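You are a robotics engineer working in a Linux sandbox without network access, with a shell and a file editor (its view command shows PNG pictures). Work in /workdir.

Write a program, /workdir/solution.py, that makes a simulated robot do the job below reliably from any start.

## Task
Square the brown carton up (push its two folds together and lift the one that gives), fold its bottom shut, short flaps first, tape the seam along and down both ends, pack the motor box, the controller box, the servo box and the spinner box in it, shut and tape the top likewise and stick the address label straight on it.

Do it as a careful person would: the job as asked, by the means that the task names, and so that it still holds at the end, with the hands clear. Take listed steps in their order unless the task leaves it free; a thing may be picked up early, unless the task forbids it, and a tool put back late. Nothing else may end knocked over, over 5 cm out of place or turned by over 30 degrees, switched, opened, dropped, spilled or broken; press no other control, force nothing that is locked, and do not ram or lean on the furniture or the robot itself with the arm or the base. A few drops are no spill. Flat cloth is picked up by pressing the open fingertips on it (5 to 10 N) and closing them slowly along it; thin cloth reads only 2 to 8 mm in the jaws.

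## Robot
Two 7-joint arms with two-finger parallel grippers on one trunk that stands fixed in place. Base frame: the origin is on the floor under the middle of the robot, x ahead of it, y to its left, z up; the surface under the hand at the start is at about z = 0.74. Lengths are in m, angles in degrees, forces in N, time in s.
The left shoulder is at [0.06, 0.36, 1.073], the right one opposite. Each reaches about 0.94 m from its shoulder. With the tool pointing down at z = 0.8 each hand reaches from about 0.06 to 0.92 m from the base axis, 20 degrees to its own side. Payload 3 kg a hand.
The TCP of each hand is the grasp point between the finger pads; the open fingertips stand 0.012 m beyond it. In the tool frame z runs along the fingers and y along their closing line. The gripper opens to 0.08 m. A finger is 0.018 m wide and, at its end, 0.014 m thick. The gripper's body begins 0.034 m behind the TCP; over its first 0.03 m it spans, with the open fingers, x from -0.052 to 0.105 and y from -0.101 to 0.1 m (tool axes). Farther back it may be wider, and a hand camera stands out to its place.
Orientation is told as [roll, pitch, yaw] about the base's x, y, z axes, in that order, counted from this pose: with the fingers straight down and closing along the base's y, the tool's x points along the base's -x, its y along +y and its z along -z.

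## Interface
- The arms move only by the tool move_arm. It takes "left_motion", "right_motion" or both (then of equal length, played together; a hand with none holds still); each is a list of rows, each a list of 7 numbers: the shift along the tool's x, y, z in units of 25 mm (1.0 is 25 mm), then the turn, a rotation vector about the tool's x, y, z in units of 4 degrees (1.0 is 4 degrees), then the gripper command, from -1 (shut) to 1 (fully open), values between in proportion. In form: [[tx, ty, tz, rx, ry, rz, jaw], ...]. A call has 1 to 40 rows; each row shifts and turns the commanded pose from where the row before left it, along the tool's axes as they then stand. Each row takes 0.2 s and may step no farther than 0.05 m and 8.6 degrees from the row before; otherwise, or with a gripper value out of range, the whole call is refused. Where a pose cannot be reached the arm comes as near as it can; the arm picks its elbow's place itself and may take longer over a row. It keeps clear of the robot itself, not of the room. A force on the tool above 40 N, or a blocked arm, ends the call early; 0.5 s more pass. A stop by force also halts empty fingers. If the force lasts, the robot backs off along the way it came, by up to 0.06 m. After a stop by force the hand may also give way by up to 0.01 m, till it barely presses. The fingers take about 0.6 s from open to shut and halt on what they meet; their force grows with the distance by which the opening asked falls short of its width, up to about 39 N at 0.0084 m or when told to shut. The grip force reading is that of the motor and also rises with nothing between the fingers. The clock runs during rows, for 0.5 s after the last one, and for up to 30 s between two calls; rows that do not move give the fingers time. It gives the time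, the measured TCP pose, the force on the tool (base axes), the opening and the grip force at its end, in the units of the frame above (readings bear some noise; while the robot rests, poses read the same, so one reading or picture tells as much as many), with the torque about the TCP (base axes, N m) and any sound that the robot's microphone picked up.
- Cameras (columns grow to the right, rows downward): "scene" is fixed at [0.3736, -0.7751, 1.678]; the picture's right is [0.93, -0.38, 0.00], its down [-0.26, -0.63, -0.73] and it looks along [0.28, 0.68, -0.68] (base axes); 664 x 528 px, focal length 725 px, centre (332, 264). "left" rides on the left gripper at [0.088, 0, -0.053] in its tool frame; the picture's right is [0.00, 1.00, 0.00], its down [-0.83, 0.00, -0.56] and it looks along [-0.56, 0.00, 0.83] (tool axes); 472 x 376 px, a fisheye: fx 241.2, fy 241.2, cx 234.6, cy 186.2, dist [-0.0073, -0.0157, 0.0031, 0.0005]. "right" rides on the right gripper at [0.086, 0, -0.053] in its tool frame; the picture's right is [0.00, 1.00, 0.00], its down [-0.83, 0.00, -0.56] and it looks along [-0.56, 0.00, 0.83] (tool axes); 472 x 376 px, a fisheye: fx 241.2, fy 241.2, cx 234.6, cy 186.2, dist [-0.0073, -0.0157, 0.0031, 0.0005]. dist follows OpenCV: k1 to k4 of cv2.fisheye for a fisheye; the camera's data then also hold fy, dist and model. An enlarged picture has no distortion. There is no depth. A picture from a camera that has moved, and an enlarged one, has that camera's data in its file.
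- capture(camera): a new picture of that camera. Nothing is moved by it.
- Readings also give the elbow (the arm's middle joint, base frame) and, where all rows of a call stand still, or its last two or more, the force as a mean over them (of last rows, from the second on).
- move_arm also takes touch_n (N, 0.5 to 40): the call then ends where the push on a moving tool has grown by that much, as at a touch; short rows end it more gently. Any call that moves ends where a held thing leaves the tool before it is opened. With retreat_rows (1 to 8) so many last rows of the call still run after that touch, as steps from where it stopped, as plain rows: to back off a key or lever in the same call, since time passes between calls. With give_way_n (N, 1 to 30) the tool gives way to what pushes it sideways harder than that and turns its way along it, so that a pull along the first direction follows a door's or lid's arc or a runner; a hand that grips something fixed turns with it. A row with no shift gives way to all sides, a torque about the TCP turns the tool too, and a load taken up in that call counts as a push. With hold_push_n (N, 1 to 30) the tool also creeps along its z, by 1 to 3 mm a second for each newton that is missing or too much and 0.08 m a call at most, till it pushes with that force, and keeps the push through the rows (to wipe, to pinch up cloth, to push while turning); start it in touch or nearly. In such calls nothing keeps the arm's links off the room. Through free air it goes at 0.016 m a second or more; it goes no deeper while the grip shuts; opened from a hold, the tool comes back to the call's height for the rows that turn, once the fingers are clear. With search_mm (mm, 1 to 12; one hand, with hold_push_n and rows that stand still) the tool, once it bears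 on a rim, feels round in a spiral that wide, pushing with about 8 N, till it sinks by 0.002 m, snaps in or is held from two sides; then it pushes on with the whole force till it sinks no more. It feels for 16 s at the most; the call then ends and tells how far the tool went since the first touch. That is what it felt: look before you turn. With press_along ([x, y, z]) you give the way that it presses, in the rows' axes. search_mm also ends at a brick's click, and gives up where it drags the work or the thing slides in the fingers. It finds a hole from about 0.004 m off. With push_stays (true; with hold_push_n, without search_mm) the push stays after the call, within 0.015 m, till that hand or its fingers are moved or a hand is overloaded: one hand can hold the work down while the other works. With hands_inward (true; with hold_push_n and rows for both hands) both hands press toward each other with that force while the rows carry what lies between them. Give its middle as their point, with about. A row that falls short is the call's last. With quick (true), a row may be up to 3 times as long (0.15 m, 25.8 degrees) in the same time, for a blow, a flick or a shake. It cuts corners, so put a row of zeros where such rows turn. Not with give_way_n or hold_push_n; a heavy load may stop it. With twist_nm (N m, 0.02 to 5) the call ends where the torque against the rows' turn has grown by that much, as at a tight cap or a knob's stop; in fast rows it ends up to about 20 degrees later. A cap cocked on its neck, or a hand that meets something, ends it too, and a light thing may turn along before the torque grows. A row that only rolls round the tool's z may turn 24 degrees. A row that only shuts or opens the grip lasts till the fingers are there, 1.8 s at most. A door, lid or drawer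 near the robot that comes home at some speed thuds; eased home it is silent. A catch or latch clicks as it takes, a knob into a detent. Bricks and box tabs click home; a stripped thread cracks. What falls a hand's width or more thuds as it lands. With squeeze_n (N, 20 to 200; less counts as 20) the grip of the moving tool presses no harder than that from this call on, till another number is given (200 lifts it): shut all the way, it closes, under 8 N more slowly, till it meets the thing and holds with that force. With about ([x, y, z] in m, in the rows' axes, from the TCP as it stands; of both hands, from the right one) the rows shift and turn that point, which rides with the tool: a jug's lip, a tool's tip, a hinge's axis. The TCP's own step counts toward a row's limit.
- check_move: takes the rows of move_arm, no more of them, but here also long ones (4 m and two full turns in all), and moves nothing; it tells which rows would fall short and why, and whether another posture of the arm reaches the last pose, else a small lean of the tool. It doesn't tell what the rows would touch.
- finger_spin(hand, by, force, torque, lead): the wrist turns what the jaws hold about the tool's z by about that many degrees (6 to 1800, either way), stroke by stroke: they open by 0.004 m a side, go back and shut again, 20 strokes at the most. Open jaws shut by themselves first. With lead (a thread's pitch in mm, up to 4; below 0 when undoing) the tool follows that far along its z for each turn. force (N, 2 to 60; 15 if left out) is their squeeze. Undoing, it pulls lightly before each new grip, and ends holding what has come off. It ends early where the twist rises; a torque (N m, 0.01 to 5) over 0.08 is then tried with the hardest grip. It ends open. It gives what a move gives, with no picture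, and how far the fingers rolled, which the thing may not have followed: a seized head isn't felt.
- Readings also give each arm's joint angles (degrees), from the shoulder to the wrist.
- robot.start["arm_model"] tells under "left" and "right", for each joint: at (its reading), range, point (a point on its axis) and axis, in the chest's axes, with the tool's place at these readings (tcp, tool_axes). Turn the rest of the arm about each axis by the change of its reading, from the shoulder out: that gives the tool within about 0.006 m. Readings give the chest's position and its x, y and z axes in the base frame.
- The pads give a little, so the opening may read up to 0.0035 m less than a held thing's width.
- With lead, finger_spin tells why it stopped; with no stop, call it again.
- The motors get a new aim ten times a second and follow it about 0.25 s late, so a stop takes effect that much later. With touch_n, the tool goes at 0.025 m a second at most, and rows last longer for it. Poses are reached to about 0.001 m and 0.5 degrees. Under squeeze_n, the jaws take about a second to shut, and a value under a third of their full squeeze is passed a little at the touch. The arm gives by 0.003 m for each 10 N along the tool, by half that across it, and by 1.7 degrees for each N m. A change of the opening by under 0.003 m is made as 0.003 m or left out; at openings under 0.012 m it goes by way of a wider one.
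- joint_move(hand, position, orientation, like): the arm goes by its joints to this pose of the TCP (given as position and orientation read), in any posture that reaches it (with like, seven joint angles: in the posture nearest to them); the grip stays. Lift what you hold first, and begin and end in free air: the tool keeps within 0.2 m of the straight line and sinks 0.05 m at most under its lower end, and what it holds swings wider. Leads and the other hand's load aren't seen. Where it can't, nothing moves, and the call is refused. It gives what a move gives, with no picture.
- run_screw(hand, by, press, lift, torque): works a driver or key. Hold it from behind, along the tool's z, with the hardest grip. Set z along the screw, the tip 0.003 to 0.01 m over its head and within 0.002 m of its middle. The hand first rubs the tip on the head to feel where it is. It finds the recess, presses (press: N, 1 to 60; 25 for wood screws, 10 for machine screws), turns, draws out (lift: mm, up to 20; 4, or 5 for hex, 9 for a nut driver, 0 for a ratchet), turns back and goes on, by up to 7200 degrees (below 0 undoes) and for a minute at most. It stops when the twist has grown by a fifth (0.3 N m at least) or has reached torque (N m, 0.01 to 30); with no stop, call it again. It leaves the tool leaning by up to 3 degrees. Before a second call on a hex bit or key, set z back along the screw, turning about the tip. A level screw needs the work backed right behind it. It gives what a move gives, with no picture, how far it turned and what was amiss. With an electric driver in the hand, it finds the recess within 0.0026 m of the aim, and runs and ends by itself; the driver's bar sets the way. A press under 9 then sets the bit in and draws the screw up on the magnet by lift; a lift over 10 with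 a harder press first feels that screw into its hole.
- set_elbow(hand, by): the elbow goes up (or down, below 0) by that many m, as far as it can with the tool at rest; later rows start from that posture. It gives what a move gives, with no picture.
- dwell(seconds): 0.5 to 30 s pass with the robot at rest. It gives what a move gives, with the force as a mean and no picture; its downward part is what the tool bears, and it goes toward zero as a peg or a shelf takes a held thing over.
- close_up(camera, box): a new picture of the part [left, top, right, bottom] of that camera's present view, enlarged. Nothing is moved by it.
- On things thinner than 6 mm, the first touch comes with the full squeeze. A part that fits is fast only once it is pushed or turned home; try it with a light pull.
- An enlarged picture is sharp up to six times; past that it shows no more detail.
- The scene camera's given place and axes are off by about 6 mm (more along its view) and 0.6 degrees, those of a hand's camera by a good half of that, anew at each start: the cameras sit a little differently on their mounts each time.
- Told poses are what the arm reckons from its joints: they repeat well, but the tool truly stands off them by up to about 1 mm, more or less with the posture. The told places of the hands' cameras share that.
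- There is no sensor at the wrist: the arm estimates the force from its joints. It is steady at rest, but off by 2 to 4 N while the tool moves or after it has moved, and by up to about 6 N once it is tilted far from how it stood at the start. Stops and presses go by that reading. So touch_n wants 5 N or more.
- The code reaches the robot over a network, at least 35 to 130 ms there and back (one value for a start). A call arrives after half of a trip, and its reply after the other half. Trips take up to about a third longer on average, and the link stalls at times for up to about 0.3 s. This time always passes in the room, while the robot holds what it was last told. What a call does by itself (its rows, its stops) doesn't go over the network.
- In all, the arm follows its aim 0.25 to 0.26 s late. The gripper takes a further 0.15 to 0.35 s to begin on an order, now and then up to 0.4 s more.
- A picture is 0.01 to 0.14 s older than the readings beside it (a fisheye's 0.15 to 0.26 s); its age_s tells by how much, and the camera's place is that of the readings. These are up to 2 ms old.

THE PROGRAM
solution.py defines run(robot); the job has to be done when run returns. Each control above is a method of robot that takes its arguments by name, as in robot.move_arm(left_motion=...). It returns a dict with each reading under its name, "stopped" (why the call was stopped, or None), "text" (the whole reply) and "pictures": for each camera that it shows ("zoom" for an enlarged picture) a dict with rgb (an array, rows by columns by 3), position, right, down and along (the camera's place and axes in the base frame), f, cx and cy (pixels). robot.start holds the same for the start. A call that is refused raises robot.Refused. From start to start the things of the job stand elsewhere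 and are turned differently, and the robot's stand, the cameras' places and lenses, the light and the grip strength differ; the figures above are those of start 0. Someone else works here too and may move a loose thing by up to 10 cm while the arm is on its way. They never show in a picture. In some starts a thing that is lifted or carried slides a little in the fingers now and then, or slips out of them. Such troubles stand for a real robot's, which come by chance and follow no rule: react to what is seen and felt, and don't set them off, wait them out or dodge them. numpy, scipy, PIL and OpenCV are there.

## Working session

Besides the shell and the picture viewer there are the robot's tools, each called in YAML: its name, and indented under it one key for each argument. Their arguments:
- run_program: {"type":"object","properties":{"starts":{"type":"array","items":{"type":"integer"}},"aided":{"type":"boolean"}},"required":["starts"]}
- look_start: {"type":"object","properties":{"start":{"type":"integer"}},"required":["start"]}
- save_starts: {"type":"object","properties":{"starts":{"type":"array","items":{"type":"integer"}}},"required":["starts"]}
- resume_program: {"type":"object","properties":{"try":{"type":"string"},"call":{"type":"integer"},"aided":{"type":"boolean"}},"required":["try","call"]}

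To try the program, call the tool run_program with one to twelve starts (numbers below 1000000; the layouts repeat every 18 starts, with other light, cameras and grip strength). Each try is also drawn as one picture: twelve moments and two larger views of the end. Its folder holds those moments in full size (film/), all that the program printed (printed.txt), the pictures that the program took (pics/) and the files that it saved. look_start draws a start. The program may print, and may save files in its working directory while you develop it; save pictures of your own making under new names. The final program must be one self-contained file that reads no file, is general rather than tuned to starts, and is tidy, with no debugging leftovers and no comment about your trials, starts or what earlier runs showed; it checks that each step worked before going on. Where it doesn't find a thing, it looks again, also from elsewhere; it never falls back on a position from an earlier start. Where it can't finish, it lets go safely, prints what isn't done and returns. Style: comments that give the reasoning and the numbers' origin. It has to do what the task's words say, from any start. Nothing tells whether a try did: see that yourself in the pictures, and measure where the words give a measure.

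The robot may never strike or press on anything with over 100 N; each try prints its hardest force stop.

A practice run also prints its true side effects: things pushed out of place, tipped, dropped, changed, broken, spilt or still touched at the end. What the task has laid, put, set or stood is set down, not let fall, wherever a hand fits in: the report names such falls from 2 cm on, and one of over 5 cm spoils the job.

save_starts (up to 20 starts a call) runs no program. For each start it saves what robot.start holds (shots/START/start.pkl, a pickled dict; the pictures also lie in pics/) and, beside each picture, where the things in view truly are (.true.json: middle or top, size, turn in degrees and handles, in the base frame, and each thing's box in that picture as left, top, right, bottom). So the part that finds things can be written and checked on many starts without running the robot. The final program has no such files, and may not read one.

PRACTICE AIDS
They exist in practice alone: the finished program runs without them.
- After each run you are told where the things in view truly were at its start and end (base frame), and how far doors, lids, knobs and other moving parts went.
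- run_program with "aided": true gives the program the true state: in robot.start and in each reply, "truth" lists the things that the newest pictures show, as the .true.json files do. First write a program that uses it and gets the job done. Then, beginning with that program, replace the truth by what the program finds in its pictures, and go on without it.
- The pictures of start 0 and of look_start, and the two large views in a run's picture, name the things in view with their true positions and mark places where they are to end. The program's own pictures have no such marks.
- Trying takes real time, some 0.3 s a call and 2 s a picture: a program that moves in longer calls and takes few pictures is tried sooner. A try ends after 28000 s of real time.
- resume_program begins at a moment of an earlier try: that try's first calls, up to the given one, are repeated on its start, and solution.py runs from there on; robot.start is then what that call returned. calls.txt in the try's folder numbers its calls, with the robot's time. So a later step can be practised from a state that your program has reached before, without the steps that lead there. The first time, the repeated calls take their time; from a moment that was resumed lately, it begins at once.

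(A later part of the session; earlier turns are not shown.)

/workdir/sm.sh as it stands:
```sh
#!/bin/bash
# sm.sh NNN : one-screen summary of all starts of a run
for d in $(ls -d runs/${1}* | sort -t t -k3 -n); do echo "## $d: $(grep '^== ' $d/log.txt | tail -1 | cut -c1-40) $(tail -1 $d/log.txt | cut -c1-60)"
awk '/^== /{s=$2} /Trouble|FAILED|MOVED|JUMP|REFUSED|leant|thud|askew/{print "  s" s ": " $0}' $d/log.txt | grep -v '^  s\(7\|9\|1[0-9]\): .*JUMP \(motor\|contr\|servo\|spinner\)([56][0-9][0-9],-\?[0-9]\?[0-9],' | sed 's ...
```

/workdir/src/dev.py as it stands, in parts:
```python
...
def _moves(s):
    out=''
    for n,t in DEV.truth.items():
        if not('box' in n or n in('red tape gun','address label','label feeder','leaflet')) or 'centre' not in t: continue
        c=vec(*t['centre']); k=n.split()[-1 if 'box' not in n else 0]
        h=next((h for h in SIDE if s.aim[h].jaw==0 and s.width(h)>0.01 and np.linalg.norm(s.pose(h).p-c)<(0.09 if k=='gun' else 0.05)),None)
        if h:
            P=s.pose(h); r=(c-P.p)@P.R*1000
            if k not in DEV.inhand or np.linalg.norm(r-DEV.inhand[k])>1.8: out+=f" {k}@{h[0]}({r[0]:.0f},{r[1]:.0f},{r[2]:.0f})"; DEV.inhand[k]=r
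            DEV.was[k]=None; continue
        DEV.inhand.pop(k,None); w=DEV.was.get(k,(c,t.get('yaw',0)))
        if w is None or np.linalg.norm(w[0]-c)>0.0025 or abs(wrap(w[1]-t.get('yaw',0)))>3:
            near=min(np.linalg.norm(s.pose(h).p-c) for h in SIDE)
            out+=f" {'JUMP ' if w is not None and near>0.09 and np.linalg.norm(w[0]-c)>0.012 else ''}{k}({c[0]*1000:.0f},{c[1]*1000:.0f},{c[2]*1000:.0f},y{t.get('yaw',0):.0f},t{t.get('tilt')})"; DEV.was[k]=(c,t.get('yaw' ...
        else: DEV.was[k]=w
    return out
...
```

```bash
cd /workdir && cat src/4_eyes.py
```

```text
# ---- the things, measured on them ----

Box = namedtuple('Box', 'colour size')   # size: width, length, height
BOXES = {'motor box': Box('green', (0.052, 0.085, 0.038)),
         'controller box': Box('yellow', (0.045, 0.095, 0.024)),
         'servo box': Box('blue', (0.048, 0.062, 0.030)),
         'spinner box': Box('red', (0.044, 0.044, 0.040))}

# The carton: half its length and width between the middles of the walls, and its flaps.
HALF_LONG, HALF_WIDE, WALL, FLAP, BOARD = 0.112, 0.077, 0.097, 0.075, 0.0035
OUTER_LONG, OUTER_WIDE = HALF_LONG + BOARD / 2, HALF_WIDE + BOARD / 2
SLOT = 0.003           # a flap ends this far short of the corner
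SHORT_DROP = 0.004     # the short flaps' creases lie this much nearer the middle than the long
RIM_ON_FLAPS = TABLE + FLAP + WALL   # height of the long creases while it stands on open flaps
RIM_ON_BOTTOM = TABLE + 0.098        # and once it stands on its shut bottom

# The flat carton about its middle, with x from the fold that stays down to the fold that
# lifts. Beneath lie a long and then a short wall, on top a short and then a long one.
FLAT_HALF = vec(0.1865, 0.124)
FLAT_SLOT = -0.035     # where the slots between the upper flaps show
FLAT = np.concatenate([cuboid(Block(vec(x, 0, TABLE + z), np.eye(3), vec(*half))) for x, z, half in (
    (-0.075, 0.0018, (0.108, 0.124, 0.0018)), (0.075, 0.011, (0.108, 0.124, 0.0018)),
    (-0.11, 0.0035, (0.0765, 0.049, 0.0035)), (0.11, 0.009, (0.0765, 0.049, 0.0035)),
    (0, 0.006, (0.183, 0.1205, 0.002)))])

# The tape gun as it lies, about the middle of its roll, with x along the handle to the nose.
GUN_GRIP = vec(-0.079, -0.025, 0.771)      # the handle's front end, nearest the gun's weight
GUN_ROLLER, ROLLER = vec(0.106, -0.06, 0.769), 0.012   # the roller's middle and its radius
GUN_PARTS = {'handle': Block(vec(-0.123, -0.025, 0.769), np.eye(3), vec(0.064, 0.0105, 0.015)),
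             'roll': Block(vec(0, 0, 0.769), np.eye(3), vec(0.054, 0.054, 0.029)),
             'nose': Block(vec(0.075, -0.04, 0.769), turn(Z, -35), vec(0.05, 0.022, 0.029))}
GUN_RED = np.concatenate([cuboid(GUN_PARTS['handle']), disc(vec(0.001, 0.002, 0.797), 0.036)])
# Dropped, it may come to stand on its roller and the handle's end; this is about the handle.
STANDING_GUN = {'handle': Block(vec(0, 0, TABLE + 0.018), turn(Y, -7), vec(0.064, 0.015, 0.0105)),
                'roll': Block(vec(0.119, 0, TABLE + 0.058), np.eye(3), vec(0.054, 0.029, 0.054)),
                'nose': Block(vec(0.2, 0, TABLE + 0.03), np.eye(3), vec(0.045, 0.029, 0.03))}

# The label about its middle, with x from its free edge back over the feeder.
LABEL_LENGTH, LABEL_Z = 0.09, TABLE + 0.075
LABEL = quads([[(x * 0.045, y * 0.03, LABEL_Z) for x, y in ((-1, -1), (1, -1), (1, 1), (-1, 1))]])
# Only the part that lies on the dark feeder stands out; the rest overhangs the grey table.
LABEL_BACK = LABEL * vec(0.6, 1, 1) + 0.018 * X
FEEDER = Block(vec(0.0445, 0, TABLE + 0.037), np.eye(3), vec(0.0535, 0.059, 0.037))

# The leaflet leans back 30 degrees. Its drawings and its blank places, as (from its left
# edge, up from its foot).
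LEAFLET_WIDTH, LEAFLET_HEIGHT, LEAFLET_UP = 0.42, 0.305, vec(sin(30), 0, cos(30))
DRAWINGS = vec([0.058, 0.215], [0.159, 0.225], [0.26, 0.22], [0.36, 0.23], [0.058, 0.13],
               [0.159, 0.135], [0.26, 0.115], [0.109, 0.048], [0.31, 0.042])
BLANKS = vec([0.36, 0.135], [0.21, 0.045], [0.028, 0.045], [0.392, 0.045], [0.33, 0.287],
             [0.11, 0.287], [0.36, 0.11], [0.36, 0.16], [0.185, 0.045], [0.235, 0.045])

ANYWHERE = (vec(0.62, -0.05), 0.7)   # a circle round the whole table


def moved_block(block, place):
    return Block(placed(block.centre, place), turn(Z, place[2]) @ block.R, block.half)


# The opened carton. Its seam runs along the x of place. rim is the height of the long creases,
# or None while it still lies on a long wall. shear leans the short walls away from square.
# short holds the angles of the upper flaps at +x and -x, long those at +y and -y: 0 is in
# line with the wall, 90 shut.
Carton = namedtuple('Carton', 'place rim shear short long')


def carton_faces(carton):
    """Walls and flaps of the opened carton, about its middle."""
    rim = carton.rim or RIM_ON_FLAPS
    across = (HALF_WIDE + BOARD / 2) * vec(sin(carton.shear), cos(carton.shear), 0)
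    along = (HALF_LONG + BOARD / 2) * X
    corners = []
    for middle, side, angle, drop in zip((along, -along, across, -across), (across, across, along, along),
                                         (*carton.short, *carton.long), (SHORT_DROP, SHORT_DROP, 0, 0)):
        # The walls meet by their inner edges, and the flaps end shorter still.
        wall, edge = side - BOARD * unit(side), side - (BOARD + SLOT) * unit(side)
        inward = unit(vec(-side[1], side[0], 0))
        inward = -inward * np.sign(inward @ middle)
        crease, foot = middle + (rim - drop) * Z, middle + (rim - WALL + drop) * Z
        tip = crease + FLAP * (sin(angle) * inward + cos(angle) * Z)
        ground = middle + min(TABLE + drop, foot[2]) * Z
        corners += [[a - half, a + half, b + half, b - half]
                    for a, b, half in ((foot, crease, wall), (crease, tip, edge), (ground, foot, edge))]
    faces = quads(corners)
    if carton.rim is None:
        faces = (faces - (rim - WALL / 2) * Z) @ turn(X, 90).T + (TABLE + across[1]) * Z
    return faces


def fit_carton(carton, pictures):
    """The carton, near the expected one, that best explains the pictures, and how well."""
    def carton_at(x):
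        return Carton(x[:3], carton.rim, x[3], x[4:6], x[6:])

    def shape(x):
        return placed(carton_faces(carton_at(x)), x[:3])
    views = [(picture, picture.mask('card', 0.4), shape) for picture in pictures]
    # Flaps that have not been folded yet stay in line with their walls.
    flaps = [0.5 if abs(angle) < 5 else 8 for angle in (*carton.short, *carton.long)]
    x = fit([*carton.place, carton.shear, *carton.short, *carton.long], [0.02, 0.02, 5, 6, *flaps],
            views, 0.024)
    return np.mean([picture.agreement(shape(x), mask) for picture, mask, _ in views]), carton_at(x)


def top_of(carton):
    return carton.rim + 0.003


def shows_tape(picture, carton, x, down):
    """Whether both halves of the seam differ in colour from the card beside them at this point.

    Card differs from card by about 0.01 in these terms, and tape by 0.04 even under glare."""
    def colour(y):
        patch = vec(*product([-0.003, 0, 0.003], np.linspace(y - 0.005, y + 0.005, 7)))
        along, across = patch.T
        points = np.column_stack([x + across * sin(carton.shear) + (0 if down else along), across,
                                  top_of(carton) - down + (along if down else 0 * along)])
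        uv = picture.project(placed(points, carton.place))
        hue, saturation = sample(picture.hue, uv), sample(picture.saturation, uv)
        return vec(np.mean(saturation * cos(hue)), np.mean(saturation * sin(hue)))
    return all(np.linalg.norm(colour(side * 0.009) - colour(side * 0.045)) > 0.022 for side in (1, -1))


class Eyes:
    """Aims the hand cameras, finds the things and enters them in the arms' room."""

    def __init__(self, arms):
        self.arms = arms
        self.mount = {hand: np.zeros(6) for hand in SIDE}
        self.white, self.first = {}, {}
        for hand in SIDE:
            data = arms.robot.start['pictures'][hand]
            # Most of the bright half of the first picture is grey table and wall.
            pixels = np.asarray(data['rgb'], float)[40:240, 90:380].reshape(-1, 3)
            self.white[hand] = np.median(pixels[pixels.mean(1) > np.median(pixels.mean(1))], 0)
            self.first[hand] = self.picture(hand, data)
        self.views = []    # the latest two pictures of the opened carton
        self.places = {}   # name -> (x, y, yaw) as last seen
        self.sizes = {name: box.size for name, box in BOXES.items()}   # as each now lies
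        self.gun_stands = False
        self.doubted = vec(0, 0, 0)        # the middle of what a glance last took for moved
        # Till they are seen, wall and loose things are taken at the worst they could be.
        arms.room['left wall'] = upright_block(0.6, 0.62, 0, (2, 0.2, 1.5))
        arms.room['unseen low'] = upright_block(0.65, 0, 0, (0.9, 1.4, 0.08))
        arms.room['unseen high'] = upright_block(1.05, 0, 0, (0.4, 1.4, 0.28))

    # ---- taking pictures ----

    def picture(self, hand, data):
        return Picture(data, self.arms.pose(hand), self.mount[hand], self.white[hand])

    def glance(self, hand):
        self.arms.wait(0.5)   # a picture is up to 0.26 s old, so the arm must have come to rest
        return self.picture(hand, self.arms.call('capture', camera=hand)['pictures'][hand])

    def zoom(self, hand, target, radius):
        """An enlarged picture of a ball round the target, from where the hand is."""
        self.arms.wait(0.5)
        tool, first = self.arms.pose(hand), self.first[hand]
        ball = target + radius * np.vstack([np.eye(3), -np.eye(3), [*product((-0.58, 0.58), repeat=3)]])
        uv = first.project(first.tool.p + (ball - tool.p) @ tool.R @ first.tool.R.T)
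        uv = uv.clip(0, vec(*first.shape[::-1]))
        box = [int(edge) for edge in (*uv.min(0), *uv.max(0))]
        if min(box[2] - box[0], box[3] - box[1]) < 16:
            return self.glance(hand)
        return self.picture(hand, self.arms.call('close_up', camera=hand, box=box)['pictures']['zoom'])

    def aim(self, hand, target, offsets, ups=(-X, Y, -Y, X)):
        """Put the camera at the first handy offset from the target, with one of ups upward.

        The target comes 14 degrees above the picture's middle, clear of the fingers."""
        options = []
        for offset, up in product(offsets, ups):
            axes = frame(-offset, np.cross(-up, -offset)) @ turn(X, -14)
            R = axes @ CAMERA_AXES.T
            pose = Pose(target + offset - R @ CAMERA_AT, R)
            if self.arms.gap(self.arms.swept(hand, [pose])) > 0.015:
                options.append(self.arms.choose(hand, [pose]))
                if options[-1][0] > 0.45:
                    break
        merit, q = max(options, key=lambda option: option[0], default=(-1, None))
        if merit <= 0.1:
            raise Trouble(f'the {hand} camera cannot be brought to look at {target.round(2)}')
        self.arms.fly(hand, q)

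    def look(self, hand, target, radius, distance, aside=0.0):
        """An enlarged picture from above; slanted toward the shoulder if reach requires it."""
        home = unit((SHOULDERS[hand] - target) * vec(1, 1, 0))
        self.aim(hand, target, [distance * unit(cos(slant) * Z + sin(slant) * home + aside * np.cross(Z, home))
                                for slant in (8, 25, 40)])
        return self.zoom(hand, target, radius)

    def sweep(self, shift=0.0):
        """Wide pictures that cover the table between them, from places varied by shift."""
        pictures = []
        for hand, target, offset in (('right', vec(0.45, -0.2, TABLE), vec(0.05, -0.05, 0.42)),
                                     ('right', vec(0.72, -0.2, TABLE), vec(-0.2, -0.03, 0.42)),
                                     ('left', vec(0.72, 0.27, TABLE), vec(-0.2, 0.03, 0.42))):
            self.aim(hand, target + shift * vec(1, SIDE[hand], 0), [offset], (-X,))
            pictures.append(self.glance(hand))
        return pictures

    # ---- the cameras' own errors ----

    def calibrate(self, hand, place):
        """Find how a camera sits on its hand, from the flat carton seen in three attitudes.

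        The carton's size gives the error along the view, the turns between the views the rest."""
        middle = vec(*place[:2], TABLE)
        self.mount[hand] = np.zeros(6)
        views = []
        for up in (-X, turn(Z, 80) @ -X, turn(Z, -80) @ -X):
            # Standing off toward the picture's top keeps the hand upright and the views apart.
            self.aim(hand, middle, [0.34 * Z + aside * up for aside in (0.1, 0.0, -0.1)],
                     (up, turn(Z, 25) @ up, turn(Z, -25) @ up))
            picture = self.zoom(hand, middle, 0.24)
            mask = picture.mask('card', 0.36)
            # Someone may have moved the carton meanwhile; then the views do not belong together.
            if picture.match(placed(FLAT, place), mask) < 0.7:
                raise Trouble('the flat carton is not where it was seen')

            def seen_from_mount(x, picture=picture):
                R = picture.tool.R
                swing = Rotation.from_rotvec(R @ x[3:6], degrees=True).as_matrix()
                return picture.position + (placed(FLAT, x[6:]) - picture.position - R @ x[:3]) @ swing
            views.append((picture, mask, seen_from_mount))
        # The robot's description puts the errors near 4 mm and 0.35 degrees.
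        x = fit([0] * 6 + [*place], [0.004] * 3 + [0.35] * 3 + [0.02, 0.02, 5], views)
        if min(picture.agreement(shape(x), mask) for picture, mask, shape in views) < 0.7:
            raise Trouble(f'the views of the {hand} camera do not agree')
        self.mount[hand] = x[:6]

    # ---- what stands still ----

    def find_wall(self, picture):
        """The left wall's foot is the darkest straight line on that side of the table."""
        x, y = np.linspace(0.4, 0.85, 40), np.arange(0.42, 0.75, 0.002)
        best = (0, None, None)
        for yaw in np.arange(-5, 5.1, 1):
            grid = np.stack(np.broadcast_arrays(x, y[:, None] + (x - 0.65) * sin(yaw), TABLE), -1)
            uv = picture.project(grid)
            values = np.where(sample(picture.seen, uv) > 0.99, sample(picture.value, uv), 1)
            dip = np.median(np.minimum(values[:-20], values[20:]) - values[10:-10], axis=1)
            best = max(best, (dip.max(), y[10 + dip.argmax()], yaw), key=lambda line: line[0])
        if best[0] > 0.04:
            self.arms.room['left wall'] = upright_block(0.65, best[1] + 0.1, best[2], (2, 0.2, 1.5))

    def find_leaflet(self, pictures):
        """Place the leaflet where its drawings are brown and its blank places are not."""
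        around = vec([0, 0], [0.018, 0], [-0.018, 0], [0, 0.018], [0, -0.018])
        corners = np.stack(np.meshgrid(np.arange(0.7, 1.05, 0.004), np.arange(-0.1, 0.45, 0.004),
                                       [TABLE]), -1).reshape(-1, 1, 3)

        def brownness(spots):
            points = corners - spots[:, :1] * Y + spots[:, 1:] * LEAFLET_UP
            total = count = 0
            for picture in pictures:
                uv = picture.project(points)
                brown = picture.saturation.clip(0, 0.2) * (np.abs(picture.hue - 30) < 20)
                seen = sample(picture.seen, uv)
                total, count = total + (sample(brown, uv) * seen).sum(1), count + seen.sum(1)
            return total / (count + 0.2 * len(spots))
        score = brownness((DRAWINGS[:, None] + around).reshape(-1, 2)) - brownness(BLANKS)
        if score.max() < 0.07:
            raise Trouble('the leaflet is not to be seen')
        # All behind the board counts as taken, since its prop stands there.
        R = frame(LEAFLET_UP, X)
        half = vec(0.1, LEAFLET_WIDTH / 2 + 0.005, LEAFLET_HEIGHT / 2 + 0.06)
        # The fit tends to put the board up to 25 mm too far off, so it is taken that much nearer.
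        foot = corners[score.argmax(), 0] - LEAFLET_WIDTH / 2 * Y - 0.02 * X
        self.arms.room['leaflet'] = Block(foot + R @ vec(0.095, 0, LEAFLET_HEIGHT / 2 - 0.05), R, half)
        # The leaflet is 0.193 m deep, and the far wall cannot be nearer than its back.
        self.arms.room['far wall'] = upright_block(foot[0] + 0.293, 0, 0, (0.2, 2, 1.5))

    # ---- loose things ----

    def enter(self, name, place):
        """Note where a thing lies, and make it an obstacle there."""
        self.places[name] = vec(*place)
        if name == 'gun':
            parts = {'gun ' + part: block
                     for part, block in (STANDING_GUN if self.gun_stands else GUN_PARTS).items()}
        elif name == 'label':
            parts = {'feeder': FEEDER, 'label': upright_block(0, 0, 0, (0.09, 0.06, 0.002), LABEL_Z)}
        elif name == 'flat':
            self.forget('carton')
            parts = {'carton': upright_block(0, 0, 0, (*2 * FLAT_HALF, 0.013))}
        else:
            parts = {name: upright_block(0, 0, 0, self.sizes[name])}
        self.arms.room.update({key: moved_block(block, place) for key, block in parts.items()})

    def forget(self, name):
        for key in [key for key in self.arms.room if key.startswith(name)]:
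            del self.arms.room[key]

    def spot_flat(self, pictures, near=ANYWHERE):
        match, _, place = search(pictures, 'card', [FLAT], near)
        if match < 0.5:
            return match, None
        # The dark slots between the upper flaps tell which way round it lies.
        along, across = np.meshgrid(np.linspace(-0.012, 0.012, 25), np.linspace(0.06, 0.11, 6))
        strips = np.stack([np.r_[along, along] + FLAT_SLOT, np.r_[across, -across],
                           np.full((12, 25), TABLE + 0.01)], -1)

        def slot_depth(yaw):
            depths = []
            for picture in pictures:
                uv = picture.project(placed(strips, (*place[:2], yaw)))
                values = sample(picture.value, uv)
                depths += [*(1 - values.min(1) / values.max(1))[sample(picture.seen, uv).all(1)]]
            return np.median(depths) if depths else 0
        place = (*place[:2], wrap(max((place[2], place[2] + 180), key=slot_depth)))
        views = [(picture, picture.mask('card', 0.36), lambda x: placed(FLAT, x)) for picture in pictures]
        return match, fit(place, (0.02, 0.02, 5), views, 0.008)

    def spot_label(self, pictures, near=ANYWHERE):
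        """Find the dark feeder; the label is the white patch that overhangs one of its sides."""
        best = (0.0, None)
        body = cuboid(FEEDER._replace(centre=FEEDER.centre * Z))
        for picture in pictures:
            # Darker and paler than the blue box, whose hue it shares.
            slate = picture.coloured('slate') & (picture.saturation < 0.2) & (picture.value < 0.62)
            size = int(0.008 * picture.f / (picture.position[2] - LABEL_Z)) | 1
            slate = cv2.morphologyEx(slate.astype(np.uint8), cv2.MORPH_OPEN, np.ones((size, size)))
            hulls = np.zeros(picture.shape, np.uint8)
            for outline in outlines(slate):
                cv2.fillConvexPoly(hulls, cv2.convexHull(outline), 1)
            match, _, place = search([picture], hulls > 0, [body], near)
            if match > best[0]:
                white = picture.mask((hulls > slate) & (picture.value > 0.62), 0.25)
                way = max((vec(*place[:2] - FEEDER.centre[0] * turn(Z, yaw)[:2, 0], wrap(yaw))
                           for yaw in place[2] + np.arange(4) * 90),
                          key=lambda way: picture.cover(placed(LABEL_BACK, way), white))
                if picture.cover(placed(LABEL_BACK, way), white) > 0.5:
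                    views = [(picture, white, lambda x: placed(LABEL, x))]
                    best = (match, fit(way, (0.004, 0.004, 2), views, 0.008))
        return best

    def spot_gun(self, pictures, near=ANYWHERE):
        match, index, place = search(pictures, 'red', [GUN_RED, cuboid(STANDING_GUN['handle'])], near)
        if match > 0.5:
            self.gun_stands = index == 1
        if index == 1:
            # The handle looks alike from both ends; the roll of tape stands beyond its front.
            place = max((place, place + vec(0, 0, 180)), key=lambda way: sum(
                picture.cover(placed(cuboid(STANDING_GUN['roll']), way), picture.mask('card', 0.3))
                for picture in pictures))
        return match, place

    def spot(self, name, pictures, near=ANYWHERE):
        """How well the pictures show a thing, from 0 to 1, and its place."""
        if name == 'flat':
            return self.spot_flat(pictures, near)
        if name == 'label':
            return self.spot_label(pictures, near)
        if name == 'gun':
            return self.spot_gun(pictures, near)
        return search(pictures, BOXES[name].colour,
                      [cuboid(upright_block(0, 0, 0, self.sizes[name]))], near)[::2]

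    def locate(self, name, hand):
        """Measure a thing from close by. If it is not where it was, search the whole table."""
        radius, distance = {'flat': (0.24, 0.36), 'gun': (0.18, 0.3),
                            'label': (0.11, 0.22)}.get(name, (0.09, 0.22))
        for shift in (0.0, 0.04, -0.04):
            if name in self.places:
                middle = vec(*self.places[name][:2], TABLE + 0.02)
                if name == 'gun':
                    middle = placed(vec(0.06, 0, 0.77) if self.gun_stands else vec(-0.055, -0.02, 0.77),
                                    self.places[name])
                if name == 'label':
                    middle = placed(vec(0.03, 0, LABEL_Z - 0.02), self.places[name])
                # Each try looks from another side, in case glare or a neighbour spoilt the last.
                picture = self.look(hand, middle, radius, distance, aside=8 * shift)
                match, place = self.spot(name, [picture], (middle, radius))
                # The flat carton may merge with the roll of tape or the leaflet's drawings.
                if match > (0.7 if name == 'flat' else 0.8):
                    self.enter(name, place)
                    return place
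            match, place = self.spot(name, self.sweep(shift))
            if match > 0.5:
                self.enter(name, place)
        raise Trouble(f'the {name} is not to be found')

    def unmoved(self, hand, faces, colour, tolerance):
        """Whether a last glance, from where the hand waits, still shows a shape in its place."""
        middle = faces.mean((0, 1))
        # Measured anew in the very place that a glance doubted, it was the glance that erred.
        if np.linalg.norm(middle - self.doubted) < tolerance:
            return True
        picture = self.glance(hand)
        mask = picture.mask(colour, np.linalg.norm(middle - picture.position))

        def shape(x):
            return placed(faces - middle * vec(1, 1, 0), (*middle[:2] + x[:2], x[2]))
        found = shape(fit([0, 0, 0], (0.01, 0.01, 3), [(picture, mask, shape)]))
        drawn = picture.draw(found) & picture.seen
        if (np.count_nonzero(drawn & mask) > 0.7 * np.count_nonzero(drawn)
                and np.linalg.norm(found - faces, axis=-1).mean() < tolerance):
            return True
        self.doubted = middle
        return False

    # ---- the opened carton ----

    def enter_carton(self, *states):
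        """Make the carton an obstacle, in each state that it may be in."""
        self.forget('carton')
        for index, carton in enumerate(states):
            faces = carton_faces(carton)
            # Of each side's three faces the second is its upper flap.
            parts = [(np.delete(faces, np.s_[1::3], 0), np.eye(3))]
            parts += [(flap, frame(flap[RIM // 4 - 1] - flap[0], flap[RIM // 2] - flap[0]))
                      for flap in faces[1::3]]
            for part, (points, R) in enumerate(parts):
                local = points.reshape(-1, 3) @ R
                low, high = local.min(0) - BOARD / 2, local.max(0) + BOARD / 2
                self.arms.room[f'carton {index} {part}'] = moved_block(
                    Block(R @ (low + high) / 2, R, (high - low) / 2), carton.place)

    def measure(self, *states):
        """Fit each likely state of the carton to a slanting view from either side.

        Returns the best agreement and the carton that has it."""
        carton = states[0]
        self.enter_carton(*states)
        middle = vec(*carton.place[:2], ((carton.rim or RIM_ON_BOTTOM) + FLAP + TABLE) / 2)
        self.views = []
        for hand, side in SIDE.items():
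            ways = [turn(Z, side * bearing) @ X for bearing in (125, 110, 140)]
            self.aim(hand, middle, [0.28 * way + 0.27 * Z for way in ways], ways[:1])
            self.views.append(self.zoom(hand, middle, 0.2))
        return max((fit_carton(state, self.views) for state in states), key=lambda found: found[0])

    def locate_carton(self, *states):
        """Measure the carton. If it is not where it was, search the table for it."""
        for shift in (0.0, 0.04, -0.04):
            # A right fit agrees along 80 % of the outline or more, a misplaced one along half.
            agreement, carton = self.measure(*states)
            if agreement > 0.7:
                self.enter_carton(carton)
                return carton
            # On its side and without tape, it may have sagged to any angle.
            shapes = [*states, *[state._replace(shear=shear) for state in states[:2] if state.rim is None
                                 for shear in (25, 45, 65)]]
            match, index, place = search(self.sweep(shift), 'card', [*map(carton_faces, shapes)], ANYWHERE)
            if match > 0.4:
                yaw = shapes[index].place[2] + wrap(place[2] - shapes[index].place[2], 180)
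                states = [state._replace(place=vec(*place[:2], yaw), shear=shapes[index].shear)
                          for state in states]
        raise Trouble('the carton is not to be found as it was left')

    def seam_shows(self, carton):
        """Whether the latest pictures of the carton show tape along most of its top."""
        return np.mean([shows_tape(picture, carton, x, 0) for picture in self.views
                        for x in np.linspace(-0.09, 0.09, 7)]) > 0.7

    def untaped(self, carton):
        """Look at the shut carton from beyond each end. Returns the parts that show no tape."""
        bare = []
        for hand, end, name in (('right', 1, 'far'), ('left', -1, 'near')):
            edge = placed(vec(end * (HALF_LONG - 0.03), 0, top_of(carton)), carton.place)
            out = end * turn(Z, carton.place[2]) @ X
            self.aim(hand, edge, [0.16 * out + 0.2 * Z, 0.12 * out + 0.22 * Z])
            picture = self.zoom(hand, edge, 0.12)
            if not all(shows_tape(picture, carton, end * OUTER_LONG, down) for down in (0.016, 0.029)):
                bare.append(f'the {name} end')
            # Glare on the top may hide the tape in one view, so there any view counts.
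            if not all(any(shows_tape(view, carton, end * x, 0) for view in (picture, *self.views))
                       for x in np.linspace(0, 0.096, 5)):
                bare.append(f"the seam's {name} half")
        return bare

    def label_on(self, carton, expected):
        """The label's place on the carton's top, in the carton's axes; None if it is not there."""
        lift = (top_of(carton) - LABEL_Z) * Z

        def shape(x):
            return placed(placed(LABEL + lift, x), carton.place)
        picture = self.look('left', shape(expected).mean((0, 1)), 0.11, 0.24)
        card = picture.mask('card', 0.24)
        top = picture.draw(placed((LABEL + lift) * vec(HALF_LONG / 0.045, HALF_WIDE / 0.03, 1), carton.place))
        white = picture.mask(top & (picture.saturation < np.median(picture.saturation[card]) / 2), 0.24)
        found = fit(expected, (0.02, 0.02, 10), [(picture, white, shape)])
        return found if picture.match(shape(found), white) > 0.8 else None
```

```bash
cd /workdir && cat src/3_sight.py
```

```text
# ======================================================================================
# Sight: things are found by their colour and measured by fitting their outline
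# ======================================================================================

# Hue range and least saturation of each colour, with the grey table balanced to white.
# The ranges lie round the things' hues: card 32, tape 26, boxes 49, 149, 217 and 3.
COLOURS = {'card': (15, 41, 0.22), 'yellow': (41, 70, 0.4), 'green': (100, 185, 0.08),
           'blue': (195, 240, 0.22), 'red': (-25, 13, 0.3), 'slate': (190, 250, 0.07)}
GLOSSY = ('yellow', 'green', 'blue', 'red')
# Where a hand camera sits and how it is turned (tool frame), from the robot's description.
CAMERA_AT = vec(0.087, 0, -0.053)
CAMERA_AXES = frame(vec(-0.56, 0, 0.83), Y)
RIM = 48   # points round each face of a shape


def sample(image, uv):
    """An image's values at points (..., 2) between its pixels."""
    points = np.asarray(uv, np.float32)
    grid = points.reshape(-1, points.shape[-2], 2)
    values = cv2.remap(np.asarray(image, np.float32), grid, None, cv2.INTER_LINEAR,
                       borderMode=cv2.BORDER_REPLICATE)
    return values.reshape(points.shape[:-1])


def signed_distance(mask):
    """Pixels from a mask's outline, negative inside."""
    inside = cv2.distanceTransform(mask.astype(np.uint8), cv2.DIST_L2, 0)
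    outside = cv2.distanceTransform((~mask).astype(np.uint8), cv2.DIST_L2, 0)
    return np.where(mask, 0.5 - inside, outside - 0.5).clip(-200, 200)


def outlines(mask):
    return cv2.findContours(mask.astype(np.uint8), cv2.RETR_EXTERNAL, cv2.CHAIN_APPROX_NONE)[0]


class Picture:
    """A hand camera's picture, with the camera's corrected place and the picture's colours."""

    def __init__(self, data, tool, mount, white):
        self.data, self.tool = data, tool
        # mount is the camera's error on the hand: a shift and a turn, in the tool frame.
        swing = Rotation.from_rotvec(tool.R @ mount[3:], degrees=True).as_matrix()
        self.position = data['position'] + tool.R @ mount[:3]
        self.axes = swing @ np.column_stack([data['right'], data['down'], data['along']])
        self.f, self.centre = data['f'], vec(data['cx'], data['cy'])
        self.lens = None
        if data.get('model') == 'fisheye':
            angles = np.linspace(0, 1.5, 300)
            self.lens = angles, angles * np.polyval([*data['dist'][::-1], 1], angles ** 2)

        rgb = cv2.GaussianBlur(np.asarray(data['rgb'], np.float32), (0, 0), 0.8) / white
        self.shape = rgb.shape[:2]
        self.value = rgb.mean(-1)
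        # The 0.08 keeps the grain of dark pixels from counting as colour.
        warm = (rgb[..., 0] - rgb[..., 1:].mean(-1)) / (self.value + 0.08)
        green = cos(30) * (rgb[..., 1] - rgb[..., 2]) / (self.value + 0.08)
        self.hue = (np.degrees(np.arctan2(green, warm)) + 60) % 360 - 60
        self.saturation = np.hypot(warm, green)

        # Rays that cross the fingers' plane outside the jaws, or the gripper's body, show
        # the hand itself; those over 58 degrees off the axis show the lens's black rim.
        rays = self.rays(np.dstack(np.mgrid[:self.shape[0], :self.shape[1]][::-1]))
        local, eye = rays @ tool.R, (self.position - tool.p) @ tool.R
        _, y, z = np.moveaxis(eye + local * (eye[0] / np.maximum(-local[..., :1], 1e-6)), -1, 0)
        self.seen = ~(((z < TIP + 0.008) & (np.abs(y) > tool.jaw / 2 - 0.006)) | (z < -0.028))
        self.seen &= local @ CAMERA_AXES[:, 2] > cos(58)
        self.seen[[0, -1]] = self.seen[:, [0, -1]] = False

    def project(self, points):
        local = (points - self.position) @ self.axes
        if self.lens is None:
            return self.centre + self.f * local[..., :2] / np.maximum(local[..., 2:], 0.01)
        off = np.linalg.norm(local[..., :2], axis=-1, keepdims=True) + 1e-9
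        radius = np.interp(np.arctan2(off, local[..., 2:]), *self.lens)
        return self.centre + self.f * radius * local[..., :2] / off

    def rays(self, uv):
        flat = (uv - self.centre) / self.f
        off = np.linalg.norm(flat, axis=-1, keepdims=True) + 1e-9
        angle = np.arctan(off) if self.lens is None else np.interp(off, *self.lens[::-1])
        return np.concatenate([flat / off * np.sin(angle), np.cos(angle)], -1) @ self.axes.T

    def on_level(self, uv, z):
        """Where the rays through these pixels come down to height z."""
        rays = self.rays(uv)
        return self.position + rays * (z - self.position[2]) / np.minimum(rays[..., 2:], -0.01)

    def coloured(self, colour):
        low, high, least = COLOURS[colour]
        saturation = self.saturation * ((self.hue > low) & (self.hue < high) & self.seen)
        if colour in GLOSSY:
            # The lamps' glare adds white: at 1.1 times the table's brightness it leaves the hue,
            # but less than half the saturation.
            saturation = saturation * ((self.value / 0.7) ** 2).clip(1, 2.5)
        # Edges are blurred: they lie where the colour has fallen to about 0.4 of that beside them.
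        beside = cv2.dilate(saturation.astype(np.float32), np.ones((9, 9)))
        return (saturation > 0.4 * beside) & (beside > least)

    def mask(self, colour, distance):
        """The patches of a colour (or of given pixels), with print and stripes filled in."""
        pixels = self.coloured(colour) if isinstance(colour, str) else colour
        size = int(0.011 * self.f / distance) | 1
        mask = cv2.medianBlur(pixels.astype(np.uint8), 3)
        mask = cv2.morphologyEx(mask, cv2.MORPH_CLOSE,
                                cv2.getStructuringElement(cv2.MORPH_ELLIPSE, (size, size)))
        return cv2.drawContours(mask, outlines(mask), -1, 1, -1) > 0

    def draw(self, faces):
        """The mask that a shape (faces, points, 3) would leave."""
        mask = np.zeros(self.shape, np.uint8)
        for face in (self.project(faces).clip(-2000, 2000) * 16).round().astype(np.int32):
            cv2.fillPoly(mask, [face], 1, shift=4)
        return mask > 0

    def cover(self, faces, mask):
        """The share of a shape that lies on a mask."""
        drawn = self.draw(faces)
        return np.count_nonzero(drawn & mask) / max(np.count_nonzero(drawn), 1)

    def match(self, faces, mask):
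        """How well a shape and the patches that it touches cover each other, from 0 to 1."""
        drawn = self.draw(faces)
        count, patches = cv2.connectedComponents(mask.astype(np.uint8))
        touched = np.bincount(patches[drawn], minlength=count) > 0
        touched[0] = False
        # What cannot be seen counts half against it.
        either = ((touched[patches] | drawn) & self.seen).sum() + (drawn & ~self.seen).sum() / 2
        return (drawn & mask & self.seen).sum() / max(either, 1)

    def agreement(self, faces, mask):
        """The share of a shape's outline that lies within 3 mm of the mask's, from 0 to 1.

        Unlike match, it suffers little when something of the same colour shows behind."""
        distance = np.linalg.norm(faces.mean((0, 1)) - self.position)
        found = outlines(self.mask(self.draw(faces), distance))
        if not found:
            return 0.0
        u, v = np.vstack(found)[:, 0].T
        seen = cv2.erode(self.seen.astype(np.uint8), np.ones((5, 5)))[v, u] > 0
        near = np.abs(signed_distance(mask)[v, u]) < 1 + 0.003 * self.f / distance
        return (near & seen).sum() / (seen.sum() + (~seen).sum() / 2)


def outline_at(mask):
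    """A function that gives, at pixels uv, the distance from a mask's outline and its slope."""
    field = cv2.GaussianBlur(signed_distance(mask), (0, 0), 0.7)
    down, across = np.gradient(cv2.GaussianBlur(field, (0, 0), 1.5))
    return lambda uv: (sample(field, uv), np.stack([sample(across, uv), sample(down, uv)], -1))


def fit(guess, spread, views, slack=0.016):
    """Adjust parameters till each shape's outline lies on that of its mask.

    views holds (picture, mask, function from parameters to faces); spread says how far each
    parameter may be off. Points farther than slack from the mask's outline count less, and
    slack shrinks to 2 mm, so that hidden or merged parts end up with no say."""
    guess, spread = np.array(guess, float), np.array(spread, float)
    found = [outline_at(mask) for _, mask, _ in views]
    x = guess.copy()
    for scale in np.maximum(slack * 0.75 ** np.arange(14), 0.002):
        rows, misses = [np.eye(len(x))], [(x - guess) / spread]
        for (picture, _, shape), observed in zip(views, found):
            faces = shape(x)
            uv = picture.project(faces)
            depth, outward = outline_at(picture.draw(faces))(uv)
            miss, slope = observed(uv)
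            # Points count that are on the shape's outline, in view, and face as the mask's edge.
            seen = sample(cv2.erode(picture.seen.astype(np.uint8), np.ones((5, 5))), uv) > 0.99
            use = (depth > -1.5) & seen & ((outward * slope).sum(-1) > 0.2)
            if not use.any():
                continue
            metres = np.linalg.norm(faces[use] - picture.position, axis=1) / picture.f
            miss = miss[use] * metres
            moved = np.array([picture.project(shape(x + d)[use]) - uv[use]
                              for d in np.diag(spread) / 1000]) * 1000
            # A mask may be a little too fat or thin all round; that must not shift the fit.
            if scale < 0.004:
                miss -= np.clip(np.median(miss), -0.001, 0.001)
            weight = 1 / (1 + (miss / scale) ** 2) / (2 * scale)
            rows.append((moved * slope[use]).sum(-1).T * (metres * weight)[:, None])
            misses.append(miss * weight)
        x -= spread * np.linalg.lstsq(np.vstack(rows), np.concatenate(misses), rcond=None)[0]
    return x


# ---- shapes, as arrays (faces, points round each face, 3) ----

def quads(corners):
    """Faces from their corners (faces, 4, 3). Points keep off the corners, which blur."""
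    corners = np.asarray(corners, float)
    t = np.linspace(0.02, 0.98, RIM // 4)[:, None]
    sides = corners[:, :, None] * (1 - t) + np.roll(corners, -1, 1)[:, :, None] * t
    return sides.reshape(-1, RIM, 3)


UNIT_CUBE = quads([np.roll([[a, b, end] for a, b in ((-1, -1), (1, -1), (1, 1), (-1, 1))], axis, 1)
                   for axis in range(3) for end in (-1, 1)])


def cuboid(block):
    return block.centre + (UNIT_CUBE * block.half) @ block.R.T


def disc(centre, radius):
    angles = np.linspace(0, 360, RIM, endpoint=False)
    return (centre + radius * np.column_stack([cos(angles), sin(angles), 0 * angles]))[None]


def search(pictures, colour, shapes, near):
    """The best match of any of the shapes among the patches of a colour in the pictures.

    Each shape is given about its middle; near = (point, radius) limits where it may be.
    Returns (match, index of the shape, place), with match 0 where there is nothing."""
    best = (0.0, None, None)
    for picture in pictures:
        mask = picture.mask(colour, picture.position[2] - TABLE)
        tries = []
        for outline in outlines(mask):
            moments = cv2.moments(outline)
            if moments['m00'] < 60:
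                continue
            for index, shape in enumerate(shapes):
                middle = picture.on_level(vec(moments['m10'], moments['m01']) / moments['m00'],
                                          shape[..., 2].mean())
                if np.linalg.norm(middle[:2] - near[0][:2]) < near[1]:
                    place = max(((*middle[:2], yaw) for yaw in range(0, 360, 8)),
                                key=lambda place: picture.cover(placed(shape, place), mask))
                    tries.append((picture.match(placed(shape, place), mask), index, place))
        for _, index, place in sorted(tries, reverse=True)[:3]:
            def shape_at(x, shape=shapes[index]):
                return placed(shape, x)
            place = fit(place, (0.05, 0.05, 30), [(picture, mask, shape_at)])
            best = max(best, (picture.match(shape_at(place), mask), index, place),
                       key=lambda found: found[0])
    return best
```

```bash
cd /workdir && sed -i "s/ or n in('red tape gun','address label','label feeder','leaflet'))/ or n in('red tape gun','address label','label feeder'))/" src/dev.py && N=12 W=130 ./sm.sh 066 | grep -v leaflet
```

```text
## runs/066_start0: == 12 pack the spinner box (after call 6 END 762 1139.8 real 596
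  s1: Trouble:  13 (right hand): the force on the tool passed its limit at 44 N (the readings are from after the stop)
  s6: Trouble: there is no tape on the near end and the seam's near half.
  s6: [383]j R 628,-307,980 F1,2,-1 w0 STOP stopped (right hand): the held thing left the tool|  gun(677,-364,769,y1,t0)
  s6: Trouble: stopped (right hand): the held thing left the tool
  s12: [669]j L 751,12,1028 F-1,-0,-0 w26 STOP stopped (left hand): the held thing left the tool|  spinner(833,-39,762,y172,t90)
  s12: Trouble: stopped (left hand): the held thing left the tool
  s12: Trouble: the spinner box has slipped out of the fingers.
  s12: Trouble: the left camera cannot be brought to look at [ 0.84 -0.04  0.76].
  s12: Trouble: the left arm has no posture for its next stroke.
  s12: FAILED Trouble('6 attempts have failed') 
## runs/066_start1: == 20 take the hands clear (after call 7 END 723 1166.6 real 619
  s2: [170] joint_move REFUSED it found no way there; nothing moved
## runs/066_start2: == 20 take the hands clear (after call 7 END 804 1300.7 real 667
  s6: Trouble: there is no tape on the seam's near half.
  s9: [460]m L 694,293,807 F0,-1,2 w72  |  JUMP motor(757,249,759,y70,t0)
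  s9: Trouble: the motor box is not between the fingers.
  s18: [757] joint_move REFUSED it found no way there; nothing moved
## runs/066_start5: == 6 tape the bottom (after call 198, t= END 716 1091.9 real 607
  s6: Trouble: there is no tape on the far end and the seam's far half and the seam's near half.
  s6: Trouble:  6 (right hand): the held thing left the tool
  s6: FAILED Trouble('6 attempts have failed') 
## runs/066_start6: == 20 take the hands clear (after call 7 END 728 1190.7 real 1559
  s1: Trouble:  17 (right hand): the force on the tool passed its limit at 42 N (the readings are from after the stop)
  s11: Trouble: the servo box is not between the fingers.
  s11: MOVED? left blue
  s11: Trouble: the servo box has been moved.
## runs/066_start7: == 20 take the hands clear (after call 9 END 963 1450.2 real 757
  s14: Trouble:  18 (left hand): the force on the tool passed its limit at 40 N (the readings are from after the stop)
  s16: Trouble: there is no tape on the near end.
## runs/066_start8: == 6 tape the bottom (after call 217, t= END 676 1021.5 real 570
  s6: Trouble: stopped (right hand): the held thing left the tool
  s6: Trouble: there is no tape on the seam's near half.
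  s6: [615]m R 558,-322,938 F-1,0,0 w0 STOP  9 (right hand): the held thing left the tool|  gun(606,-391,779,y17,t175)
  s6: Trouble:  9 (right hand): the held thing left the tool
  s6: [616]m R 558,-322,980 F0,-1,0 w0  |  JUMP gun(611,-400,767,y17,t176)
  s6: Trouble: the gun is not to be found.
  s6: FAILED Trouble('6 attempts have failed') 
## runs/066_start10: == 20 take the hands clear (after call 9 END 911 1462.1 real 2127
  s6: Trouble: there is no tape on the near end.
  s9: Trouble:  3 (left hand): the force on the tool passed its limit at 40 N (the readings are from after the stop)
  s12: MOVED? left red
  s12: Trouble: the spinner box has been moved.
  s14: Trouble:  18 (left hand): the force on the tool passed its limit at 43 N (the readings are from after the stop)
```

```bash
cd /workdir && awk '/^== 6/{p=1} /^== 7/{p=0} p' runs/066_start2/log.txt | grep -v '^  \[[0-9]*\][jd].*| $' | cut -c1-150 | head -70
```

```text
== 6 tape the bottom (after call 220, t=353.8, real 184)
spot gun 0.97 [ 0.653 -0.331  0.554] err 0.2,0.5,-0.4
  [225]m R 574,-357,871 F-0,-1,2 w60  | 
  [228]m R 574,-356,806 F-0,0,1 w60  | 
  [229]m R 574,-356,771 F-0,0,1 w60  | 
  [230]m R 574,-356,771 F-1,-0,1 w22  | 
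  [231]d  |  gun@r(-44,17,2)
  [233]m R 574,-357,991 F0,-0,-4 w22  | 
  [238]m L 515,1,1050 F-1,-2,4 w80 R 764,-50,1201 F-2,0,-1 w22  | 
  [241]m L 514,0,990 F-0,1,4 w80  | 
  [242]m L 515,-0,942 F-0,-1,12 w45  | kb=76 fb=77 lw=87
  [244]m L 515,-0,929 F0,0,11 w44  | kb=90 fb=90
  [245]m R 758,-49,1055 F-2,-0,-2 w22  | 
[246]m R 727,-44,1056 F3,-1,-1 w22  heard: rip | 
[247]m R 727,-44,1094 F3,-0,-2 w22  heard: rip | kt=0 fb=91 ft=1 gun@r(-45,19,2)
  [248]m R 756,-48,1106 F-3,0,-2 w22  | fb=90
[249]m R 756,-48,1102 F-1,0,3 w22  heard: rip | fb=91
[250]m R 715,-41,1102 F-2,1,6 w22  heard: rip | 
  [251]m L 601,50,944 F-0,-2,2 w80  | 
  [252]m L 601,49,928 F-0,-1,3 w80  | 
  [253]m L 601,49,928 F-1,-1,7 w80  | 
  [254]m L 601,49,928 F-3,0,15 w80  | 
  [255]m L 601,49,928 F-5,0,22 w80  | 
[256]m R 551,-8,1103 F-2,0,0 w22  heard: rip, rip | 
  [257]m R 288,44,981 F-3,-1,-2 w22  | fb=90 gun@r(-46,17,2)
  [258]m R 294,43,981 F-3,0,-2 w22  | 
[259]m R 294,43,951 F-7,1,-0 w22  heard: snap, rip | kt=1
  [260]m R 289,44,950 F-1,0,-1 w22  | 
  [261]m R 308,40,983 F-2,0,-1 w22  | 
  [262]m R 328,36,978 F-2,1,-2 w22  | 
  [263]m R 356,30,1002 F-2,0,-1 w22  | 
  [264]m R 368,28,1008 F-1,-0,-2 w22  | 
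  [265]m R 375,27,1013 F-5,1,-1 w22  | 
  [266]m R 381,26,1018 F-10,2,1 w22  | 
  [267]m R 348,32,1012 F-1,0,-2 w22  | 
[268]m R 304,41,1152 F-1,-1,-2 w22  heard: snap | 
  [269]m L 617,128,1030 F-1,-1,1 w80  | kt=2
  [272]m L 450,331,1100 F-1,-1,1 w80  | 
  [273]j R 511,-31,1159 F-3,-0,-2 w22 q-79,33,109,137,100,41,-28  | ft=0
  [278]m R 574,-357,920 F0,-1,-4 w22  | 
  [281]m R 575,-357,795 F-1,0,-3 w22  | C=573,-86,864,y-10,t90
[282]m R 575,-356,772 F-1,-1,-1 w22 q-0,28,1,133,-1,19,1 STOP stopped in row 14 (right hand): the force on the tool changed by as much as was asked; t
  [283]m R 575,-356,772 F-0,-0,1 w60  | 
  [284]m R 575,-356,892 F0,0,1 w60  |  gun(620,-339,769,y0,t0)
carton 0.89 [  0.591  -0.01  -10.621] sh3 [98. 98.] [85. 84.] err 0.9,0.8,-0.6 true lw87 [99, 100, 90, 90, 0, 0, 2, 0]
untaped ["the seam's near half"]
Trouble: there is no tape on the seam's near half.
carton 0.86 [  0.59   -0.01  -10.492] sh2 [98. 98.] [84. 80.] err 0.3,1.1,-0.5 true lw87 [99, 100, 90, 90, 0, 0, 2, 0]
untaped ["the seam's near half"]
spot gun 0.97 [ 0.655 -0.331  0.245] err 0.4,1.3,0.2
  [325]m R 576,-356,871 F0,-0,0 w60  | 
  [328]m R 576,-357,806 F-1,0,1 w60  | 
  [329]m R 576,-356,771 F-0,-0,1 w60  | 
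  [330]m R 576,-356,771 F1,-0,1 w22  | 
  [331]d  |  gun@r(-44,17,2)
  [333]m R 576,-356,992 F0,-0,-2 w22  | 
  [336]j R 766,-45,1202 F-2,0,-2 w22 q-33,45,66,87,63,43,66  |  gun@r(-46,18,2)
  [337]m L 516,4,1050 F2,-1,3 w80 R 765,-44,1200 F-2,0,-2 w22  | 
  [340]m L 516,4,991 F-1,2,2 w80  | 
  [341]m L 516,4,941 F-0,-1,2 w44  | 
  [343]m L 516,4,929 F-2,0,10 w45  | kt=1 ft=1
  [344]m R 759,-42,1055 F-1,0,-2 w22  | 
[345]m R 728,-38,1055 F5,-2,-2 w23  heard: rip |  gun@r(-45,19,2)
[346]m R 728,-38,1093 F2,0,-2 w23  heard: rip | 
  [347]m R 757,-42,1105 F-2,-0,-1 w22  |  gun@r(-46,17,1)
[348]m R 757,-42,1102 F-1,-0,6 w22  heard: rip | 
[349]m R 716,-34,1102 F-1,-0,5 w22  heard: rip | 
  [350]m L 601,54,945 F-1,-0,4 w80  | 
  [351]m L 601,54,929 F-2,-0,5 w80  | 
  [352]m L 601,54,928 F-3,-1,10 w80  | 
```

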